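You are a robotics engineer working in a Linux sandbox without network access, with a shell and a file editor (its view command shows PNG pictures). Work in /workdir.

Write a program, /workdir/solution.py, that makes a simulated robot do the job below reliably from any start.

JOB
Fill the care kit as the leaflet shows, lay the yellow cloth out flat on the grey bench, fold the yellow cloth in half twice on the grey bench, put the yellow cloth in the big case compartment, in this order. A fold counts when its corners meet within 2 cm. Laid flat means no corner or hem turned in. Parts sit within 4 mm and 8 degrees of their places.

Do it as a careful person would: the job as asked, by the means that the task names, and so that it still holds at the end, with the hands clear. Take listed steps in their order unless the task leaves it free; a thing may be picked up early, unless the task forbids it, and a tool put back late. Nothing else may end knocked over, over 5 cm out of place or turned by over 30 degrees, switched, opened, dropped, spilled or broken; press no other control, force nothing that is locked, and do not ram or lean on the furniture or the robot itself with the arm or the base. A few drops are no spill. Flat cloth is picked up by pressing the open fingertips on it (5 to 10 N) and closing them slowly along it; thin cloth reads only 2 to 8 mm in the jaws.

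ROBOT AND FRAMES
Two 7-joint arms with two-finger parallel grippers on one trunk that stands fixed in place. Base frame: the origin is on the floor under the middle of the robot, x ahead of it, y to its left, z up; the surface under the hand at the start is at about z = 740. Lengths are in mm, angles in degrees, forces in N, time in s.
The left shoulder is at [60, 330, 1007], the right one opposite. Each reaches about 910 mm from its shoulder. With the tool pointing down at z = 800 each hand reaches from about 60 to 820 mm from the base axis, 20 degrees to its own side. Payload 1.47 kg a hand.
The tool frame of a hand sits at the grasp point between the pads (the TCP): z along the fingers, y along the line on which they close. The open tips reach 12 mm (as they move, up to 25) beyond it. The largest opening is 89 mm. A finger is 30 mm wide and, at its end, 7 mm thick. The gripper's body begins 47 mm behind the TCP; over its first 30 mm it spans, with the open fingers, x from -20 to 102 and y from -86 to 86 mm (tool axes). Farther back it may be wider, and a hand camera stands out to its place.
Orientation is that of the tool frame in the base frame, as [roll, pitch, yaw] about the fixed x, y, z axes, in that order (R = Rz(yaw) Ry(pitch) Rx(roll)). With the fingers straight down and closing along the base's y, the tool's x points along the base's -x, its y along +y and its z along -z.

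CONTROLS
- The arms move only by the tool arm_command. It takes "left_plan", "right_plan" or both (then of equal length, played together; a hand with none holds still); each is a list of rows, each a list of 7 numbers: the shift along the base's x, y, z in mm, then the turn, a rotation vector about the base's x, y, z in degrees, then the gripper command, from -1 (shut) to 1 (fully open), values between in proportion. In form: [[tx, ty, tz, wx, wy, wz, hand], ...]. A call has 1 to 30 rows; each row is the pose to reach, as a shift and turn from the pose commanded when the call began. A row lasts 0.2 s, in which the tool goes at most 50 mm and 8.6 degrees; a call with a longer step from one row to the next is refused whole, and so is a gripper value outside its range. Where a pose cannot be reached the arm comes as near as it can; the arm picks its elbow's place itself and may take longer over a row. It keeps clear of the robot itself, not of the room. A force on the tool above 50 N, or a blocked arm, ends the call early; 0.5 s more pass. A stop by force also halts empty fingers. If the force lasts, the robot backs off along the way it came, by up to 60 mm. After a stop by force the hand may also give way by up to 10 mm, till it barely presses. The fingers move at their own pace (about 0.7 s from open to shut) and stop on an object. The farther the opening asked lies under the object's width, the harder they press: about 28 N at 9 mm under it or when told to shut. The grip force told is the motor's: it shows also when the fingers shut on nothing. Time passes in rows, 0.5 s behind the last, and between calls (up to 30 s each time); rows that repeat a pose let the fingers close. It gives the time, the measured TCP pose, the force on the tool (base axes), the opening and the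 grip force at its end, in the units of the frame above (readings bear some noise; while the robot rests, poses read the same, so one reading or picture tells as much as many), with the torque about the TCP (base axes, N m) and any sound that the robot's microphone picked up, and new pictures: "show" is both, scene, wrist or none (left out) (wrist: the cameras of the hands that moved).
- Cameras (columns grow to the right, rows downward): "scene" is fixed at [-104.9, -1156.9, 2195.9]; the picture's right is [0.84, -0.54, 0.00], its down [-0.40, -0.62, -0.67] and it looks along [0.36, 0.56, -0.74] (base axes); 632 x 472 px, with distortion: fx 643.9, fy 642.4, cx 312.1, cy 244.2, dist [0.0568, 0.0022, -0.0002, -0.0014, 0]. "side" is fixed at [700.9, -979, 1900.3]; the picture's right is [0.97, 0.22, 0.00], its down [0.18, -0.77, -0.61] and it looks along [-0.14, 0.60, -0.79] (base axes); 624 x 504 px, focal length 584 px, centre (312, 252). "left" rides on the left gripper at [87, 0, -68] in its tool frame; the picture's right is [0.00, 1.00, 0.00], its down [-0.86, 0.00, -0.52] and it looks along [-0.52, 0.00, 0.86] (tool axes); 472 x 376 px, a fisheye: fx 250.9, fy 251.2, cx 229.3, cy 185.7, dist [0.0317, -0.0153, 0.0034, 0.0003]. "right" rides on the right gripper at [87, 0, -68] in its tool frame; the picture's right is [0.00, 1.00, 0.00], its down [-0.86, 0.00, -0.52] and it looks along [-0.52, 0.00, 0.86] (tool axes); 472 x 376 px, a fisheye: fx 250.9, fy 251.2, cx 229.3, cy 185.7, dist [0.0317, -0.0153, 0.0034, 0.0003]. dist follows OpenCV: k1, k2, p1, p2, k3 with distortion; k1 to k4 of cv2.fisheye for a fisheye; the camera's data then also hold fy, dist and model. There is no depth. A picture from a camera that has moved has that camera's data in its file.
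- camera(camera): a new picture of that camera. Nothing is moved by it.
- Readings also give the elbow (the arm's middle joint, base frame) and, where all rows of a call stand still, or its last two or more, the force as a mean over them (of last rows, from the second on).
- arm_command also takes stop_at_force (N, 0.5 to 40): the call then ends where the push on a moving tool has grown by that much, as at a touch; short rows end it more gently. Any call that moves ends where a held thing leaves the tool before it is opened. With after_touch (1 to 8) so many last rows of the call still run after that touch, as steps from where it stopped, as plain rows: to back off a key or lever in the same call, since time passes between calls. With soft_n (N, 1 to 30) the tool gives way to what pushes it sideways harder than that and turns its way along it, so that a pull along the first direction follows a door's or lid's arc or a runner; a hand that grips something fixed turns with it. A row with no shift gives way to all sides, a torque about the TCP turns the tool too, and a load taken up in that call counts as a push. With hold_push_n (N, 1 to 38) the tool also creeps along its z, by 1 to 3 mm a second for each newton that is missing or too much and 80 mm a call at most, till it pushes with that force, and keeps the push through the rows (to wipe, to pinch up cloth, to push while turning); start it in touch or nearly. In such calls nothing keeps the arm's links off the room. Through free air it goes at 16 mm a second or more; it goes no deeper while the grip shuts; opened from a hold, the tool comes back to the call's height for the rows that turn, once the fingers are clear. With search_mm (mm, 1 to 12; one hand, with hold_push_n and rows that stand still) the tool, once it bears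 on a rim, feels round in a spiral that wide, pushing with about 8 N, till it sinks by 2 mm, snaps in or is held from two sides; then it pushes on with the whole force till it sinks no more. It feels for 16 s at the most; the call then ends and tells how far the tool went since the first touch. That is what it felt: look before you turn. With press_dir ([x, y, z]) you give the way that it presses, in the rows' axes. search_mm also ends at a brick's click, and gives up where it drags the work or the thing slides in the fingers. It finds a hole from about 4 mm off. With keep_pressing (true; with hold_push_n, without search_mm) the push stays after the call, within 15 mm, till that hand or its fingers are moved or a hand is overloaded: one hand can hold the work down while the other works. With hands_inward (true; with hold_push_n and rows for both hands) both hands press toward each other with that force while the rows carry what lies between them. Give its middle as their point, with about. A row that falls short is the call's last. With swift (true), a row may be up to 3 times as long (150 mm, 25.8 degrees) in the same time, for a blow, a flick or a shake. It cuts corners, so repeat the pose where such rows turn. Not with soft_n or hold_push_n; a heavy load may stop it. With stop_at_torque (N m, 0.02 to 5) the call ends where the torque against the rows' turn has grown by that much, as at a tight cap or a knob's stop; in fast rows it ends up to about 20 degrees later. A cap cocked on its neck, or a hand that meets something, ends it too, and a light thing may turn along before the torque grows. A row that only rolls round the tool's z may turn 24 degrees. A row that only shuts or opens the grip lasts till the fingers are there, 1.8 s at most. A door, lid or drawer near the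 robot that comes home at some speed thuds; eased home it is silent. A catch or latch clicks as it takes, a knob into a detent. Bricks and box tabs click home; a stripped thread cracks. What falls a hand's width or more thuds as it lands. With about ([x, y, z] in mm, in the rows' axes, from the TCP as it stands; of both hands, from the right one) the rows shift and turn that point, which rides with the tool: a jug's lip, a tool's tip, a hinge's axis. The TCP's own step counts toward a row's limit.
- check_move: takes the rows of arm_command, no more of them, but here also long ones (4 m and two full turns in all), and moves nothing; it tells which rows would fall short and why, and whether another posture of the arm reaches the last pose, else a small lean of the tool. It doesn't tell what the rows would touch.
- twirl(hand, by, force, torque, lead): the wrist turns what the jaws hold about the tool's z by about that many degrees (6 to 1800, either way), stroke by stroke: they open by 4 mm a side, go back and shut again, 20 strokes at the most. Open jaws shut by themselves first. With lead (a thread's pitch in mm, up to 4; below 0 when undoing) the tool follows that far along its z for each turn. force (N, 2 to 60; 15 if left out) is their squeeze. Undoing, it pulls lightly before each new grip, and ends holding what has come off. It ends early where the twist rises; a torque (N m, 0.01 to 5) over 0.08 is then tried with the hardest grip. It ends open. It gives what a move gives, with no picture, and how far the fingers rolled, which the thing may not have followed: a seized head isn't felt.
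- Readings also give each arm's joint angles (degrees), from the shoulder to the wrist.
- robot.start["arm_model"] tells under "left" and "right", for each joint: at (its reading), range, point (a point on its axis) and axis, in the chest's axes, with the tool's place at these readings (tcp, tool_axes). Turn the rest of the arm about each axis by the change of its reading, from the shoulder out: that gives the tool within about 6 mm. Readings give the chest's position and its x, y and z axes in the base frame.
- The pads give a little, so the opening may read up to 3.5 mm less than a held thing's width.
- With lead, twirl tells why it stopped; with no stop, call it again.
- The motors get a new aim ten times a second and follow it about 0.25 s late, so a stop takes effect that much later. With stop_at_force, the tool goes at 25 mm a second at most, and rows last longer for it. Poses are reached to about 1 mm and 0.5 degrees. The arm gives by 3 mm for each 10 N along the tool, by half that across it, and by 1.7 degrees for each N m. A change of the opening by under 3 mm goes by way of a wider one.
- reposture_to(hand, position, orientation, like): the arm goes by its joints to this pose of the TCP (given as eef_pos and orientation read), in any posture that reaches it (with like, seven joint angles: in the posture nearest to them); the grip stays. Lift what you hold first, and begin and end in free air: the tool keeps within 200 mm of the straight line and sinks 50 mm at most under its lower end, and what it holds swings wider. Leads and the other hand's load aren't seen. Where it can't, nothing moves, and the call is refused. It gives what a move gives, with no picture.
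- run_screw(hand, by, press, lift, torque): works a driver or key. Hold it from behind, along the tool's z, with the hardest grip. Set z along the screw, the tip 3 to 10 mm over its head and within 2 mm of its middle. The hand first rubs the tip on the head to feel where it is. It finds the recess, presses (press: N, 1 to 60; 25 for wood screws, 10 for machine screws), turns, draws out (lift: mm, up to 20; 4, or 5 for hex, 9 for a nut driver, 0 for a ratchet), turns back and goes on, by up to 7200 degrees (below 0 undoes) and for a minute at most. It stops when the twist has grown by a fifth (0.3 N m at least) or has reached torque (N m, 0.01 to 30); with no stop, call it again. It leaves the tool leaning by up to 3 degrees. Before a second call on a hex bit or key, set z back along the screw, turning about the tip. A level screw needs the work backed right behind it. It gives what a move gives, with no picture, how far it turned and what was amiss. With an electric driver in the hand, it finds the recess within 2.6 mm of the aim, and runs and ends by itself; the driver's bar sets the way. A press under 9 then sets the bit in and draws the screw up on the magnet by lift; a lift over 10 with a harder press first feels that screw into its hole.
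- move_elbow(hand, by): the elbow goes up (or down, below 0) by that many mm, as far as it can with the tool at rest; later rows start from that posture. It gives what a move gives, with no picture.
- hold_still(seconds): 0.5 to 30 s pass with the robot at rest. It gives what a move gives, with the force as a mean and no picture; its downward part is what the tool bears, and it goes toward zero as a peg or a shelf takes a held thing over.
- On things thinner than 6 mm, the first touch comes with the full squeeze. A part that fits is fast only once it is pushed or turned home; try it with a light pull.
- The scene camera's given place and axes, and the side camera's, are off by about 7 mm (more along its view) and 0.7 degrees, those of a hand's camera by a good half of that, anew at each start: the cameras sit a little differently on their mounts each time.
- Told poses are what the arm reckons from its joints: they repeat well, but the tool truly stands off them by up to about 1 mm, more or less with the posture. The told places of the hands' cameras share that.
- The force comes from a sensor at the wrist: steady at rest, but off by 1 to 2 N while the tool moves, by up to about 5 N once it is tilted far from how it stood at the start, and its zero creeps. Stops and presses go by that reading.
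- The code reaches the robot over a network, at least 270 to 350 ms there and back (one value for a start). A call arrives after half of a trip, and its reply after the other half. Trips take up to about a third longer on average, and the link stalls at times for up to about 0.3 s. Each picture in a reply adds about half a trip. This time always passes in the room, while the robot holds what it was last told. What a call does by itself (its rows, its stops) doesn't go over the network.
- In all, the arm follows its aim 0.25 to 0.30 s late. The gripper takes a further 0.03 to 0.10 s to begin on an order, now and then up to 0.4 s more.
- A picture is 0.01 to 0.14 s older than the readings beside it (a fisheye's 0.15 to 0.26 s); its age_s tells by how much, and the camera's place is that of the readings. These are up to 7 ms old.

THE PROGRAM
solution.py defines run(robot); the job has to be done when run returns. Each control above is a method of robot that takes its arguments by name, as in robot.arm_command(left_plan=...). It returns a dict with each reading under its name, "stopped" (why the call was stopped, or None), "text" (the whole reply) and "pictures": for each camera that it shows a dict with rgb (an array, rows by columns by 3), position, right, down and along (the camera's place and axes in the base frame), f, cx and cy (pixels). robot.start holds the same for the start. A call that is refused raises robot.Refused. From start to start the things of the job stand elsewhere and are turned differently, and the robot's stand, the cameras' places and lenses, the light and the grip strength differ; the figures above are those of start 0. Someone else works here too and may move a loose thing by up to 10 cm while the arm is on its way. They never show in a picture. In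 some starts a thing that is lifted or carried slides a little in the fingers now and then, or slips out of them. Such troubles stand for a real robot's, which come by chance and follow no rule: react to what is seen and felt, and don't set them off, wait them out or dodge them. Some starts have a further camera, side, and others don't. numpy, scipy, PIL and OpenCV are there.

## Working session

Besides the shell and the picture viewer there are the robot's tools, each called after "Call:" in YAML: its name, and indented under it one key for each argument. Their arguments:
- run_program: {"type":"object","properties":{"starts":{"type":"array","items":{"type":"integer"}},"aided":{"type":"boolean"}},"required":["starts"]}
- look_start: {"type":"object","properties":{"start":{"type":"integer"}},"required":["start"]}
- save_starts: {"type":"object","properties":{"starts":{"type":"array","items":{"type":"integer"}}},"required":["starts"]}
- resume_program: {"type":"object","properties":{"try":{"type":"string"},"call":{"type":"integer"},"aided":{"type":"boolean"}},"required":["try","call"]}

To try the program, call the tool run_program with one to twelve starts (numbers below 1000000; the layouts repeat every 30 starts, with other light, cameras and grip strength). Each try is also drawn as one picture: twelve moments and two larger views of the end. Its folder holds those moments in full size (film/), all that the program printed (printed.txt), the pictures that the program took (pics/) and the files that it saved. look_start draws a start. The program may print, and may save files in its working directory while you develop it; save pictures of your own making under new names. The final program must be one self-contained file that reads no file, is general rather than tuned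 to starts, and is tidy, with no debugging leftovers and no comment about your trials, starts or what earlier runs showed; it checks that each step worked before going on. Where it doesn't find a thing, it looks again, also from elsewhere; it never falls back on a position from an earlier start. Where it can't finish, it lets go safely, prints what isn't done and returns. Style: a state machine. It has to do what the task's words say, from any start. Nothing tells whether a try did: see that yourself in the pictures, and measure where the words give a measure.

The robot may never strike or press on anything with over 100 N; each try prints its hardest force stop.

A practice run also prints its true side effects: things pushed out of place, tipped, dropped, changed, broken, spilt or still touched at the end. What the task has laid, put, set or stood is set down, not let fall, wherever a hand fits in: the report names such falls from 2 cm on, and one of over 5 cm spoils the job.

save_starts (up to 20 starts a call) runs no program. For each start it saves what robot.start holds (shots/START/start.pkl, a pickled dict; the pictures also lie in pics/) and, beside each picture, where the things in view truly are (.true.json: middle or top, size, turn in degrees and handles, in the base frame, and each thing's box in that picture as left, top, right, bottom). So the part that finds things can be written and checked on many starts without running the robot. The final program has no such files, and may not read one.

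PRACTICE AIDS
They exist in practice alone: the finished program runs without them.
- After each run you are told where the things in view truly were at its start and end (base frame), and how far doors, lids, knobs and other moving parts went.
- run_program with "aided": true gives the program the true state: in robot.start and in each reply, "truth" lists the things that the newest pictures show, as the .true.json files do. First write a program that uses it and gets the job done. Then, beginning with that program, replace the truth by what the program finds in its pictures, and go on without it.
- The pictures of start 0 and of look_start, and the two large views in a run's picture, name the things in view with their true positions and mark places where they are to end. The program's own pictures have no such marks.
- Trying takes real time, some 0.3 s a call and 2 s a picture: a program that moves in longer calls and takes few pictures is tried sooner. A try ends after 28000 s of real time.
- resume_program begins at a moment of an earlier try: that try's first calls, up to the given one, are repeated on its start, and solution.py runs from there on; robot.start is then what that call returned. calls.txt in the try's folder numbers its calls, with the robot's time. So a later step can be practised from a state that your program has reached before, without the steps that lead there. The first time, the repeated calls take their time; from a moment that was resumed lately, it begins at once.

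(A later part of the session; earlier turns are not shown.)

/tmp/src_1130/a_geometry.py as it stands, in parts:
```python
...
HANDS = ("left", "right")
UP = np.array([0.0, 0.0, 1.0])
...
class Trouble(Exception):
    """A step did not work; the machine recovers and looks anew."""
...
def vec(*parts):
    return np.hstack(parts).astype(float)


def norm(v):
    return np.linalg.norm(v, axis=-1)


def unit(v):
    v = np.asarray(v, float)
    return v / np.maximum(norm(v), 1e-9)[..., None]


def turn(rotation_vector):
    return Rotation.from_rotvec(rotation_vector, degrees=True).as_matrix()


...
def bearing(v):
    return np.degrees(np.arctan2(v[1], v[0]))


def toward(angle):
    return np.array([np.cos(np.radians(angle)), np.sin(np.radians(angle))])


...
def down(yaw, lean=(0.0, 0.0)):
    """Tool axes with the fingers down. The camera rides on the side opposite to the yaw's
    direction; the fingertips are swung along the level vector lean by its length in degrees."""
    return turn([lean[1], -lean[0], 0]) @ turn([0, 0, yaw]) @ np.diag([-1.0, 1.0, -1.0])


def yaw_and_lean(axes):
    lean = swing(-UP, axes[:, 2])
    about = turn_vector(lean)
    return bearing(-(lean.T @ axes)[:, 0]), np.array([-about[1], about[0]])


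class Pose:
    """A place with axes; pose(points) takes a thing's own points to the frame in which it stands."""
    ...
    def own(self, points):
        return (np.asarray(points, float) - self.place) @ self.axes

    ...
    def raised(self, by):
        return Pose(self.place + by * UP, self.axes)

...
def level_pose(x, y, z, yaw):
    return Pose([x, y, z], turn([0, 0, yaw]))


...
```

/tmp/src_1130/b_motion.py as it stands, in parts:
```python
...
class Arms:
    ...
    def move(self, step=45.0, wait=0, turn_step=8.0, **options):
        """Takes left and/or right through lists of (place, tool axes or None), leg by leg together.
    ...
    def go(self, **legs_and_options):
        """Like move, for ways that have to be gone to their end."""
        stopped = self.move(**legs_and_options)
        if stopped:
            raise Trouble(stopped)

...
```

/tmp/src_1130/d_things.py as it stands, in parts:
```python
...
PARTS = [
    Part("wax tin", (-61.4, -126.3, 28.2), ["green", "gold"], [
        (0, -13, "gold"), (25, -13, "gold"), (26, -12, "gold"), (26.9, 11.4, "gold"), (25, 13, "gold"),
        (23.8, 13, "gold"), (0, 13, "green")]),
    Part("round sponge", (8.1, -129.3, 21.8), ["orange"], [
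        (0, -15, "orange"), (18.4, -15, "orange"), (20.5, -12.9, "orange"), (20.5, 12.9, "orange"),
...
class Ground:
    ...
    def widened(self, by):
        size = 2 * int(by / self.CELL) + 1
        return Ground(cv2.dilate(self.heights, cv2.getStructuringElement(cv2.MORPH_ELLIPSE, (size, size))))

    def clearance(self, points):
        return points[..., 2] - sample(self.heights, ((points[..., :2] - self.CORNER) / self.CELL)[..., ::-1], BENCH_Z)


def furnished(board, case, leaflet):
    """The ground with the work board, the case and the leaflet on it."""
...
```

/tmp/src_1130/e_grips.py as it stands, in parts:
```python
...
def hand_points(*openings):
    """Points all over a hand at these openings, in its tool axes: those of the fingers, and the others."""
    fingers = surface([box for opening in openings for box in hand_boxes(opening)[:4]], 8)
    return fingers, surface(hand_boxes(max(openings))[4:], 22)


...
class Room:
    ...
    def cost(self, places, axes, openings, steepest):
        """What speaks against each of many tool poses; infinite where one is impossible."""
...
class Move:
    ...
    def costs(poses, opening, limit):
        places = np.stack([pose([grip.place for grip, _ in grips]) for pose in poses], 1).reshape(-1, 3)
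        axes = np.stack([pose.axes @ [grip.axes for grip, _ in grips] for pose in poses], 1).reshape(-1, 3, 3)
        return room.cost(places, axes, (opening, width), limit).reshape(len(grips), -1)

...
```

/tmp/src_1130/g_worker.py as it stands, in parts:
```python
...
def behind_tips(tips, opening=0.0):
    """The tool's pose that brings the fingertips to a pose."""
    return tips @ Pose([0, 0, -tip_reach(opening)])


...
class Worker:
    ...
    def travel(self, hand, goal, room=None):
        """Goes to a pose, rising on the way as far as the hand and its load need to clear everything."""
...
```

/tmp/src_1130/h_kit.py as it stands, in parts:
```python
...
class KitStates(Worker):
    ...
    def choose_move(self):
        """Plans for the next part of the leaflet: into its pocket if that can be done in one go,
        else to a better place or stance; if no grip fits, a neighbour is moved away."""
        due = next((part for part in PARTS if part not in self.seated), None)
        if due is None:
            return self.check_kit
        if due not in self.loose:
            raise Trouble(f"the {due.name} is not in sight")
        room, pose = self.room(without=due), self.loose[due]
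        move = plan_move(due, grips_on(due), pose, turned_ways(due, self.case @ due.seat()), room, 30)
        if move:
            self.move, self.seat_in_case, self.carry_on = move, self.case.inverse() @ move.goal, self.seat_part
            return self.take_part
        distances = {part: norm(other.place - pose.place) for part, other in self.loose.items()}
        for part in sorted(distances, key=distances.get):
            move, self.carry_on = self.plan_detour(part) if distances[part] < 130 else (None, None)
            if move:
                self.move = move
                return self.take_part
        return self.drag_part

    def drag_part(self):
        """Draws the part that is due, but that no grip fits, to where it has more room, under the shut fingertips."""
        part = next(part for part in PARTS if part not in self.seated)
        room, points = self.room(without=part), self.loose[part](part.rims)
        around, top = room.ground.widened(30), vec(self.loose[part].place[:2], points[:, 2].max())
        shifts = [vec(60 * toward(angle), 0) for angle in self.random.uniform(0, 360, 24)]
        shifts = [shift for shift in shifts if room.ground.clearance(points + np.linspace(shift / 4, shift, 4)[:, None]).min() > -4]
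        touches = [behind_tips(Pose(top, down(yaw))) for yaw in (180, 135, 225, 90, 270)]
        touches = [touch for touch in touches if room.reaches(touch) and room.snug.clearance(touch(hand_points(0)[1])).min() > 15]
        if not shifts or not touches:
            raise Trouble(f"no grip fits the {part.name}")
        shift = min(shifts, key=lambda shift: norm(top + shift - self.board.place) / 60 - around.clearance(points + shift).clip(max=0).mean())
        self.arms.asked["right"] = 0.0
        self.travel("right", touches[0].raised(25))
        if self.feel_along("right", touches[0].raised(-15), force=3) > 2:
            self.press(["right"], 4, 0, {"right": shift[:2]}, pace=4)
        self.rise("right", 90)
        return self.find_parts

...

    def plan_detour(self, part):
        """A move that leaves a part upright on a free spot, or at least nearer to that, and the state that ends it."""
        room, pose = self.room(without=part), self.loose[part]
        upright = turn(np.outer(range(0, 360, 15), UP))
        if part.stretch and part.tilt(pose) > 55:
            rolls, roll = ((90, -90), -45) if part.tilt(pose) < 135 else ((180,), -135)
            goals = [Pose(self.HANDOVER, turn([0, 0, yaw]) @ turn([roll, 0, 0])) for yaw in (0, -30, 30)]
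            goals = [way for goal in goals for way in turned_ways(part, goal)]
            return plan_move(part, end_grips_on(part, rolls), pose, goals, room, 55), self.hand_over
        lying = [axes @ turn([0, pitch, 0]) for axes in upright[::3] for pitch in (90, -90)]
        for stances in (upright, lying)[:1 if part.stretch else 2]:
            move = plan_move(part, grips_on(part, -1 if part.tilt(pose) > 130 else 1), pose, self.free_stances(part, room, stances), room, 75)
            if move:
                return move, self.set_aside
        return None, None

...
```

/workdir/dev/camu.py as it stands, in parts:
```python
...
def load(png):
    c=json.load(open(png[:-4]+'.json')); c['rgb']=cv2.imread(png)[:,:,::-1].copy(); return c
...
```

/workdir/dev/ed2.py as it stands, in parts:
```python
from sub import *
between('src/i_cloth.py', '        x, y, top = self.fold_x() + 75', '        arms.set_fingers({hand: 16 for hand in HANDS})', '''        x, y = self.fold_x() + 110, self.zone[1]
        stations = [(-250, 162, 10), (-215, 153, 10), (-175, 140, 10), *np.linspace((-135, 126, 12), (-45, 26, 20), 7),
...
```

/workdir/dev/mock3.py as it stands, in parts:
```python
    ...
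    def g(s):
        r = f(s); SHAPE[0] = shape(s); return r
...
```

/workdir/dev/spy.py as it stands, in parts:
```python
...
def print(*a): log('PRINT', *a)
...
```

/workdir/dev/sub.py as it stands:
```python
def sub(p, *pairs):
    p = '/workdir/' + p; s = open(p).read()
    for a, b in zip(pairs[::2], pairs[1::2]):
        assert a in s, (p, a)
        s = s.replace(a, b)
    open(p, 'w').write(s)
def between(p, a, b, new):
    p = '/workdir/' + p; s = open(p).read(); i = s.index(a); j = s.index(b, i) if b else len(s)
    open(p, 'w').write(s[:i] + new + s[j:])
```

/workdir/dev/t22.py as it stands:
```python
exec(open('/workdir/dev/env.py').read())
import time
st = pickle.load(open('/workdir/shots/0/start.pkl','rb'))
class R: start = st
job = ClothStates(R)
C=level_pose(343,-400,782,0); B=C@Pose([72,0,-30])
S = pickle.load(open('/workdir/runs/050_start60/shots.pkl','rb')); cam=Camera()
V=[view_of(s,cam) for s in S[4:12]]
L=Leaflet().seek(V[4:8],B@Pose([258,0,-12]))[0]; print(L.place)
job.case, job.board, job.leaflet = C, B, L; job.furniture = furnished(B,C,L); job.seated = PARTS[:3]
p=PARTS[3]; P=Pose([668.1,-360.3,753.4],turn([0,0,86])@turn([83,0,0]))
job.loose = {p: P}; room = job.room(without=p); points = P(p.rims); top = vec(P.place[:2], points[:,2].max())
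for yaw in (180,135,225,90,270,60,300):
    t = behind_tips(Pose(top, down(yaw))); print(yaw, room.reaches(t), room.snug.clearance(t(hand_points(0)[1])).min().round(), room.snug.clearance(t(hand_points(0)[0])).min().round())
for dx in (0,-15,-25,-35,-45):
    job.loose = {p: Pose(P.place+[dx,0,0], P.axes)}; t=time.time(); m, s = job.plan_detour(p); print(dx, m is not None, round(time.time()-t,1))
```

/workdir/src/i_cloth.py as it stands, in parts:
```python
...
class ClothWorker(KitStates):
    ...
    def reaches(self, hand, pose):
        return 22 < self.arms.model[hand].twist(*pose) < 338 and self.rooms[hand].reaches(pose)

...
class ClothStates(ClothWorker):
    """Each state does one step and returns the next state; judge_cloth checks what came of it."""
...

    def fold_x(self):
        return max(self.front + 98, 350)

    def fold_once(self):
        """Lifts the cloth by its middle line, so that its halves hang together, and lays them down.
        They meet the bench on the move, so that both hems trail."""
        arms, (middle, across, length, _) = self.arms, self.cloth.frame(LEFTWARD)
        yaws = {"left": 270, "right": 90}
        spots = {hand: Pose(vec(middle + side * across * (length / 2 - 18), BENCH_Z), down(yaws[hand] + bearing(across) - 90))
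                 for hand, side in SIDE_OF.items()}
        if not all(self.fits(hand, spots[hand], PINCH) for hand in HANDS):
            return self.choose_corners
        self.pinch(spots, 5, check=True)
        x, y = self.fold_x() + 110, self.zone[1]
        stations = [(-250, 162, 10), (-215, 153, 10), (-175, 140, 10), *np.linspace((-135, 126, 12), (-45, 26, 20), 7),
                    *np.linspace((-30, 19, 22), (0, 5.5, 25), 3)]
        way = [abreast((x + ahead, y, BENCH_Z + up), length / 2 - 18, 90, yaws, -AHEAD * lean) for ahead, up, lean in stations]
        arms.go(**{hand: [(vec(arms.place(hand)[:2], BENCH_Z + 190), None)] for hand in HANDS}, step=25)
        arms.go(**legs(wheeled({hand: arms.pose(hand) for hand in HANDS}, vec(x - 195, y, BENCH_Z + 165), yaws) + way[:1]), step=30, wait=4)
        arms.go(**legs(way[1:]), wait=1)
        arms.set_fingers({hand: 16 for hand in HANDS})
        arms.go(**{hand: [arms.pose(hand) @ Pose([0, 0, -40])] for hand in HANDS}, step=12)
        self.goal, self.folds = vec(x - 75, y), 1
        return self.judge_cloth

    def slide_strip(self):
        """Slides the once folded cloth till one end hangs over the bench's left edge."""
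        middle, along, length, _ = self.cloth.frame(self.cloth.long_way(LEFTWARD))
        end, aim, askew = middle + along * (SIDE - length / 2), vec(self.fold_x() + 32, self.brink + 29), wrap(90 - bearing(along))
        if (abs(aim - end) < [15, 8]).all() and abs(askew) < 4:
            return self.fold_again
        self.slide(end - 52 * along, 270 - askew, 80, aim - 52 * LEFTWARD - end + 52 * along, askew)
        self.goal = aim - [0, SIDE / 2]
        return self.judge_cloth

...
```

```bash
cd /workdir; cat > dev/ed3.py <<'EOF'
from sub import *
between('src/h_kit.py', '    def drag_part(self):', '        self.arms.asked["right"] = 0.0\n        self.travel("right", touches[0]', '''    def drag_part(self):
        """Draws the part that is due, but that no grip fits, under the shut fingertips to where it has more room."""
        part = next(part for part in PARTS if part not in self.seated)
        room, pose = self.room(without=part), self.loose[part]
        around, points = room.ground.widened(30), pose(part.rims)
        ways = [np.outer(np.arange(15, length, 8), vec(toward(angle), 0)) for angle, length in self.random.uniform([0, 25], [360, 110], (120, 2))]
        shifts = [way[-1] for way in ways if room.ground.clearance(points + way[:, None]).min() > -4]
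        touches = [behind_tips(Pose(vec(pose.place[:2], points[:, 2].max()), down(yaw, tilt * unit(self.board.place - pose.place)[:2])))
                   for tilt, yaw in product((0, -15), (180, 135, 225, 90, 270, 60, 300))]
        touches = [touch for touch in touches if room.reaches(touch) and room.snug.clearance(touch(np.vstack(hand_points(0)))).min() > 6]
        if not shifts or not touches:
            raise Trouble(f"no grip fits the {part.name}")
        shifts.sort(key=lambda shift: norm(pose.place + shift - self.board.place) / 60 - around.clearance(points + shift).clip(max=0).mean())
        shift = next((shift for shift in shifts[:20] if self.plan_detour(part, Pose(pose.place + shift, pose.axes))[0]), shifts[0])
''')
sub('src/h_kit.py', 'def plan_detour(self, part):', 'def plan_detour(self, part, pose):',
 '''        room, pose = self.room(without=part), self.loose[part]
        upright = turn(''', '''        room, upright = self.room(without=part), turn(''',
 'self.plan_detour(part) if', 'self.plan_detour(part, self.loose[part]) if')
EOF
cd dev; python ed3.py; cd ..; grep -n "fell short" -B12 /tmp/mock_log8.txt | head -40 | cut -c1-220; grep -n "def press" -A3 src/g_worker.py | head -3
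cat > dev/t23.py <<'EOF'
exec(open('/workdir/dev/env.py').read())
import time
rng = np.random.default_rng(int(sys.argv[1]))
st = pickle.load(open('/workdir/shots/0/start.pkl','rb'))
class R: start = st
res = Counter(); t00 = time.time()
while time.time() - t00 < float(sys.argv[2]):
    job = ClothStates(R)
    cx, cy = rng.choice([343, 343, 393, 443]), rng.choice([-400, -350, -300, -250])
    C = level_pose(cx, cy, 782, 0); B = C @ Pose([72, 0, -30]); L = level_pose(cx + rng.uniform(320, 340), cy + rng.uniform(-30, 30), 740, 0)
    job.case, job.board, job.leaflet = C, B, L; job.furniture = G = furnished(B, C, L)
    k = rng.integers(6); p = PARTS[k]; job.seated = PARTS[:k]
    job.loose = {}
    room = job.room()
    for _ in range(1000):
        axes = turn([0, 0, rng.uniform(0, 360)]) @ turn([rng.choice([0, 90, 90, 180]), 0, 0])
        place = vec(cx + rng.uniform(-120, 340), cy + rng.uniform(-230, 230), 800)
        P = Pose(place, axes); P = P.raised(-room.ground.clearance(P(p.rims)).min())
        low = P(p.rims)[:, 2].min()
        flat = room.ground.clearance(P(p.rims) * [1, 1, 0] + UP * low)
        if abs(flat).max() < 0.5 and min(abs(low - 740), abs(low - 752), abs(low - 757)) < 0.5 and room.wide.clearance(P(p.rims)).min() < -3: break
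    job.loose = {p: P}; story = []
    job.travel = lambda *a: None; job.feel_along = lambda *a, **k: 10; job.rise = lambda *a: None
    def press(h, f, o, shifts, **k): job.loose[p] = Pose(job.loose[p].place + vec(shifts['right'] * rng.uniform(0.85, 1) + rng.normal(size=2) * 2, 0), P.axes); story.append(shifts['right'].round())
    job.press = press; t = time.time()
    for n in range(5):
        s = job.choose_move()
        if s.__name__ == 'take_part': out = f'ok{n}'; break
        try: job.drag_part()
        except Trouble as e: out = 'stuck'; break
    else: out = 'loops'
    res[out] += 1
    if out not in ('ok0', 'ok1'): print(out, p.name, cx, cy, C.own(P.place).round(), round(p.tilt(P)), round(bearing(P.axes[:, 0])), story, round(time.time() - t), flush=True)
print(res)
EOF
export OMP_NUM_THREADS=1; (python dev/t23.py 1 100 & python dev/t23.py 2 100; wait) | cut -c1-200
```

```text
267-STATE fold_once
268-  #156 [0.0 r0] arm_com   L [510.0, 338.0, 844.1] y-90 j7 89 w40.0 F[0.0, 0.0, 0.0] R [510.0, 62.0, 844.1] y90 j7 129 w40.0 F[0.0, 0.0, 0.0] 
269-  #157 [0.0 r0] arm_com   L [510.0, 338.0, 789.1] y-90 j7 89 w40.0 F[0.0, 0.0, 0.0] R [510.0, 62.0, 789.1] y90 j7 130 w40.0 F[0.0, 0.0, 0.0] 
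270-  #158 [0.0 r0] arm_com   L [510.0, 338.0, 767.1] y-90 j7 89 w40.0 F[0.0, 0.0, 0.0] R [510.0, 62.0, 767.1] y90 j7 130 w40.0 F[0.0, 0.0, 0.0] 
271-  #159 [0.0 r0] arm_com   L [510.0, 338.0, 767.1] y-90 j7 89 w2.0 F[0.0, 0.0, 0.0] R [510.0, 62.0, 767.1] y90 j7 131 w2.0 F[0.0, 0.0, 0.0] 
272-  #160 [0.0 r0] arm_com   L [510.0, 338.0, 789.1] y-90 j7 89 w2.0 F[0.0, 0.0, 0.0] R [510.0, 62.0, 789.1] y90 j7 131 w2.0 F[0.0, 0.0, 0.0] 
273-   > pinch [('left', [510.0, 338.0], 2.0), ('right', [510.0, 62.0], 2.0)] cpu0.1
274-  #161 [0.0 r0] arm_com   L [510.0, 338.0, 930.0] y-90 j7 89 w2.0 F[0.0, 0.0, 0.0] R [510.0, 62.0, 930.0] y90 j7 131 w2.0 F[0.0, 0.0, 0.0] 
275-  #162 [0.0 r0] arm_com   L [302.3, 338.0, 926.6] y-90 j7 89 w2.0 F[0.0, 0.0, 0.0] R [302.3, 62.0, 926.6] y90 j7 140 w2.0 F[0.0, 0.0, 0.0] 
276-  #163 [0.0 r0] arm_com   L [558.6, 338.0, 768.2] y-90 j7 89 w2.0 F[0.0, 0.0, 0.0] R [558.6, 62.0, 768.2] y90 j7 122 w2.0 F[0.0, 0.0, 0.0] 
277-  #164 [0.0 r0] arm_com   L [558.6, 338.0, 768.2] y-90 j7 89 w16.000000000000004 F[0.0, 0.0, 0.0] R [558.6, 62.0, 768.2] y90 j7 122 w16.000000000000004 F[0.0, 0.0, 0.0] 
278-  #165 [0.0 r0] arm_com   L [575.5, 338.0, 804.5] y-90 j7 89 w16.000000000000004 F[0.0, 0.0, 0.0] R [558.6, 62.0, 768.2] y90 j7 122 w16.000000000000004 F[0.0, 0.0, 0.0]  right hand out of reach [563.  62. 777.] (np.f
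279:PRINT fold_once: the right hand fell short
--
292-STATE fold_once
293-  #172 [0.0 r0] arm_com   L [510.0, 338.0, 844.1] y-90 j7 89 w40.0 F[0.0, 0.0, 0.0] R [510.0, 62.0, 844.1] y90 j7 131 w40.0 F[0.0, 0.0, 0.0] 
294-  #173 [0.0 r0] arm_com   L [510.0, 338.0, 789.1] y-90 j7 89 w40.0 F[0.0, 0.0, 0.0] R [510.0, 62.0, 789.1] y90 j7 131 w40.0 F[0.0, 0.0, 0.0] 
295-  #174 [0.0 r0] arm_com   L [510.0, 338.0, 767.1] y-90 j7 89 w40.0 F[0.0, 0.0, 0.0] R [510.0, 62.0, 767.1] y90 j7 131 w40.0 F[0.0, 0.0, 0.0] 
296-  #175 [0.0 r0] arm_com   L [510.0, 338.0, 767.1] y-90 j7 89 w2.0 F[0.0, 0.0, 0.0] R [510.0, 62.0, 767.1] y90 j7 131 w2.0 F[0.0, 0.0, 0.0] 
297-  #176 [0.0 r0] arm_com   L [510.0, 338.0, 789.1] y-90 j7 89 w2.0 F[0.0, 0.0, 0.0] R [510.0, 62.0, 789.1] y90 j7 131 w2.0 F[0.0, 0.0, 0.0] 
298-   > pinch [('left', [510.0, 338.0], 2.0), ('right', [510.0, 62.0], 2.0)] cpu0.1
299-  #177 [0.0 r0] arm_com   L [510.0, 338.0, 930.0] y-90 j7 89 w2.0 F[0.0, 0.0, 0.0] R [510.0, 62.0, 930.0] y90 j7 131 w2.0 F[0.0, 0.0, 0.0] 
300-  #178 [0.0 r0] arm_com   L [302.3, 338.0, 926.6] y-90 j7 89 w2.0 F[0.0, 0.0, 0.0] R [302.3, 62.0, 926.6] y90 j7 140 w2.0 F[0.0, 0.0, 0.0] 
301-  #179 [0.0 r0] arm_com   L [558.6, 338.0, 768.2] y-90 j7 89 w2.0 F[0.0, 0.0, 0.0] R [558.6, 62.0, 768.2] y90 j7 122 w2.0 F[0.0, 0.0, 0.0] 
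302-  #180 [0.0 r0] arm_com   L [558.6, 338.0, 768.2] y-90 j7 89 w16.000000000000004 F[0.0, 0.0, 0.0] R [558.6, 62.0, 768.2] y90 j7 122 w16.000000000000004 F[0.0, 0.0, 0.0] 
303-  #181 [0.0 r0] arm_com   L [575.5, 338.0, 804.5] y-90 j7 89 w16.000000000000004 F[0.0, 0.0, 0.0] R [558.6, 62.0, 768.2] y90 j7 122 w16.000000000000004 F[0.0, 0.0, 0.0]  right hand out of reach [563.  62. 777.] (np.f
304:PRINT fold_once: the right hand fell short
--
317-STATE fold_once
318-  #188 [0.0 r0] arm_com   L [510.0, 338.0, 844.1] y-90 j7 89 w40.0 F[0.0, 0.0, 0.0] R [510.0, 62.0, 844.1] y90 j7 131 w40.0 F[0.0, 0.0, 0.0] 
319-  #189 [0.0 r0] arm_com   L [510.0, 338.0, 789.1] y-90 j7 89 w40.0 F[0.0, 0.0, 0.0] R [510.0, 62.0, 789.1] y90 j7 131 w40.0 F[0.0, 0.0, 0.0] 
320-  #190 [0.0 r0] arm_com   L [510.0, 338.0, 767.1] y-90 j7 89 w40.0 F[0.0, 0.0, 0.0] R [510.0, 62.0, 767.1] y90 j7 131 w40.0 F[0.0, 0.0, 0.0] 
321-  #191 [0.0 r0] arm_com   L [510.0, 338.0, 767.1] y-90 j7 89 w2.0 F[0.0, 0.0, 0.0] R [510.0, 62.0, 767.1] y90 j7 131 w2.0 F[0.0, 0.0, 0.0] 
322-  #192 [0.0 r0] arm_com   L [510.0, 338.0, 789.1] y-90 j7 89 w2.0 F[0.0, 0.0, 0.0] R [510.0, 62.0, 789.1] y90 j7 131 w2.0 F[0.0, 0.0, 0.0] 
323-   > pinch [('left', [510.0, 338.0], 2.0), ('right', [510.0, 62.0], 2.0)] cpu0.1
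324-  #193 [0.0 r0] arm_com   L [510.0, 338.0, 930.0] y-90 j7 89 w2.0 F[0.0, 0.0, 0.0] R [510.0, 62.0, 930.0] y90 j7 131 w2.0 F[0.0, 0.0, 0.0] 
325-  #194 [0.0 r0] arm_com   L [302.3, 338.0, 926.6] y-90 j7 89 w2.0 F[0.0, 0.0, 0.0] R [302.3, 62.0, 926.6] y90 j7 140 w2.0 F[0.0, 0.0, 0.0] 
326-  #195 [0.0 r0] arm_com   L [558.6, 338.0, 768.2] y-90 j7 89 w2.0 F[0.0, 0.0, 0.0] R [558.6, 62.0, 768.2] y90 j7 122 w2.0 F[0.0, 0.0, 0.0] 
327-  #196 [0.0 r0] arm_com   L [558.6, 338.0, 768.2] y-90 j7 89 w16.000000000000004 F[0.0, 0.0, 0.0] R [558.6, 62.0, 768.2] y90 j7 122 w16.000000000000004 F[0.0, 0.0, 0.0] 
328-  #197 [0.0 r0] arm_com   L [575.5, 338.0, 804.5] y-90 j7 89 w16.000000000000004 F[0.0, 0.0, 0.0] R [558.6, 62.0, 768.2] y90 j7 122 w16.000000000000004 F[0.0, 0.0, 0.0]  right hand out of reach [563.  62. 777.] (np.f
77:    def press(self, hands, force, opening, shifts=None, spin=0.0, pace=6.0):
78-        """Presses the fingertips down, and meanwhile brings them to an opening, shifts and spins them."""
79-        arms, plans = self.arms, {}
loops paint bottle 443 -350 [278. 191. -17.] 180 133 [array([-96.,  36.]), array([-63.,   5.]), array([-39.,  -0.]), array([-31.,  -1.]), array([31.,  3.])] 79
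Counter({'ok0': 38, 'ok1': 1, 'loops': 1})
loops paint bottle 343 -400 [306. 174. -17.] 180 -120 [array([-79.,  53.]), array([-54.,   8.]), array([-71.,  -4.]), array([-39.,   1.]), array([-31.,   4.])] 83
Counter({'ok0': 41, 'ok1': 2, 'loops': 1})
```

```bash
cd /workdir; cat > dev/ed4.py <<'EOF'
from sub import *
between('src/h_kit.py', '        touches = [touch for touch in touches if room.reaches', '            raise Trouble(f"no grip fits', '''        costs = room.cost(*map(np.array, zip(*touches)), (0,), 30)
        touches = [touches[k] for k in np.argsort(costs) if np.isfinite(costs[k]) and room.reaches(touches[k])]
        if not shifts or not touches:
''')
sub('src/i_cloth.py', 'arms.go(**{hand: [arms.pose(hand) @ Pose([0, 0, -40])] for hand in HANDS}, step=12)', 'arms.move(**{hand: [arms.pose(hand) @ Pose([0, 0, -40])] for hand in HANDS}, step=12)')
EOF
cd dev; python ed4.py; cd ..; sed -n '/def drag_part/,/return self.find_parts/p' src/h_kit.py; cat >> dev/t22.py <<'EOF'
job.loose = {p: P}; job.travel = lambda h, g: print(g.place, yaw_and_lean(g.axes)); job.feel_along = lambda *a, **k: 10; job.rise = lambda *a: None; job.press = lambda *a, **k: print(a)
for _ in range(3): job.drag_part()
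EOF
export OMP_NUM_THREADS=1; python dev/t22.py | tail -6; ./mk clothonly;  (python dev/mock3.py 8,50,0 8 | cut -c1-40,150-500 &  python dev/mock3.py 2 0 | cut -c1-40,150-500; wait); grep -c PRINT /tmp/mock_log{8,2,0}.txt; tail -3 /tmp/mock_log8.txt | cut -c1-300
```

```text
    def drag_part(self):
        """Draws the part that is due, but that no grip fits, under the shut fingertips to where it has more room."""
        part = next(part for part in PARTS if part not in self.seated)
        room, pose = self.room(without=part), self.loose[part]
        around, points = room.ground.widened(30), pose(part.rims)
        ways = [np.outer(np.arange(15, length, 8), vec(toward(angle), 0)) for angle, length in self.random.uniform([0, 25], [360, 110], (120, 2))]
        shifts = [way[-1] for way in ways if room.ground.clearance(points + way[:, None]).min() > -4]
        touches = [behind_tips(Pose(vec(pose.place[:2], points[:, 2].max()), down(yaw, tilt * unit(self.board.place - pose.place)[:2])))
                   for tilt, yaw in product((0, -15), (180, 135, 225, 90, 270, 60, 300))]
        costs = room.cost(*map(np.array, zip(*touches)), (0,), 30)
        touches = [touches[k] for k in np.argsort(costs) if np.isfinite(costs[k]) and room.reaches(touches[k])]
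        if not shifts or not touches:
            raise Trouble(f"no grip fits the {part.name}")
        shifts.sort(key=lambda shift: norm(pose.place + shift - self.board.place) / 60 - around.clearance(points + shift).clip(max=0).mean())
        shift = next((shift for shift in shifts[:20] if self.plan_detour(part, Pose(pose.place + shift, pose.axes))[0]), shifts[0])
        self.arms.asked["right"] = 0.0
        self.travel("right", touches[0].raised(25))
        if self.feel_along("right", touches[0].raised(-15), force=3) > 2:
            self.press(["right"], 4, 0, {"right": shift[:2]}, pace=4)
        self.rise("right", 90)
        return self.find_parts
135 True -19.0 9.0
225 True -3.0 11.0
90 True 10.0 20.0
270 True 10.0 20.0
60 True 10.0 14.0
300 True 14.0 11.0
2 [ 493. -350.] rows 2655 cpu 4 Not doneh_ lay_ou smooth smooth zonezone [526.  7
0 [ 343. -400.] rows 2199 cpu 3 Not donezone [466.  2
8,50,0 [ 493. -200.] rows 3468 cpu 6 folrt | fold_again: the left hand fell short | fold_again: the left hand fell short | fold_again: the left hand fell short | fold_again: the left hand fell short | fold_again: the left hand fell short | Not done: seating the wax tin, seating the round sponge, seating the oil bottle, sea fetch_ fetch_ fetch_ fetch_ fetch_ fetch_ fetch_ fetch_ fetch_ lay
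8 [ 443. -200.] rows 2856 cpu 5 Not doneh_ fetch_ lay_ou smooth smooth zonezone [502. 22
/tmp/mock_log8.txt:1
/tmp/mock_log2.txt:1
/tmp/mock_log0.txt:1
STATE finish
PRINT Not done: seating the wax tin, seating the round sponge, seating the oil bottle, seating the saddle brush, seating the grease tub, seating the paint bottle.
CPU 11.466414683Traceback (most recent call last):
  File "/workdir/dev/t22.py", line 16, in <module>
    job.loose = {p: Pose(P.place+[dx,0,0], P.axes)}; t=time.time(); m, s = job.plan_detour(p); print(dx, m is not None, round(time.time()-t,1))
                                                                           ~~~~~~~~~~~~~~~^^^
TypeError: KitStates.plan_detour() missing 1 required positional argument: 'pose'
```

```bash
cd /workdir; cat > dev/ed5.py <<'EOF'
from sub import *
sub('src/i_cloth.py', '''    def fold_x(self):
        return max(self.front + 98, 350)
''', '''    def fold_x(self, more=0):
        """How far ahead the folded cloth is to lie: clear of the bench's front edge, and in reach at its left edge."""
        return min(max(self.front + 98, 350) + more, 1090 - self.brink)
''', 'vec(self.fold_x() + 32, self.brink + 29)', 'vec(self.fold_x(32), self.brink + 29)')
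sub('dev/t22.py', 'job.plan_detour(p)', 'job.plan_detour(p, job.loose[p])')
EOF
cd dev; python ed5.py; cd ..; export OMP_NUM_THREADS=1; python dev/t22.py | tail -6; ./mk clothonly;  (python dev/mock3.py 8,50,0 | cut -c1-60,150-500 &  python dev/mock3.py 2 | cut -c1-60,150-500; wait); cat dev/whole.py; cat dev/clothonly.py
```

```text
[ 661.71 -361.3   818.82] (np.float64(-90.00000000000001), array([14.82,  2.32]))
(['right'], 4, 0, {'right': array([-30.72,  45.62])})
[ 661.71 -361.3   818.82] (np.float64(-90.00000000000001), array([14.82,  2.32]))
(['right'], 4, 0, {'right': array([-34.63,  31.78])})
[ 661.71 -361.3   818.82] (np.float64(-90.00000000000001), array([14.82,  2.32]))
(['right'], 4, 0, {'right': array([-38.1 ,  -8.32])})
2 [ 493. -350.] rows 2655 cpu 4 Not done: seating the wax tih_ lay_ou smooth smooth zonezone [526.  7
8,50,0 [ 493. -200.] rows 3284 cpu 6 Not done: seating the w fetch_ fetch_ fetch_ fetch_ fetch_ lay_ou smooth smooth zonezone [510. 20

LIMIT[0] = 1050

KitStates.choose_move = lambda s: s.measure_bench
LIMIT[0] = 600
```

```bash
cd /workdir; ./mk clothonly; python -c "import ast;ast.parse(open('solution.py').read())"
```

```text
(no output)
```

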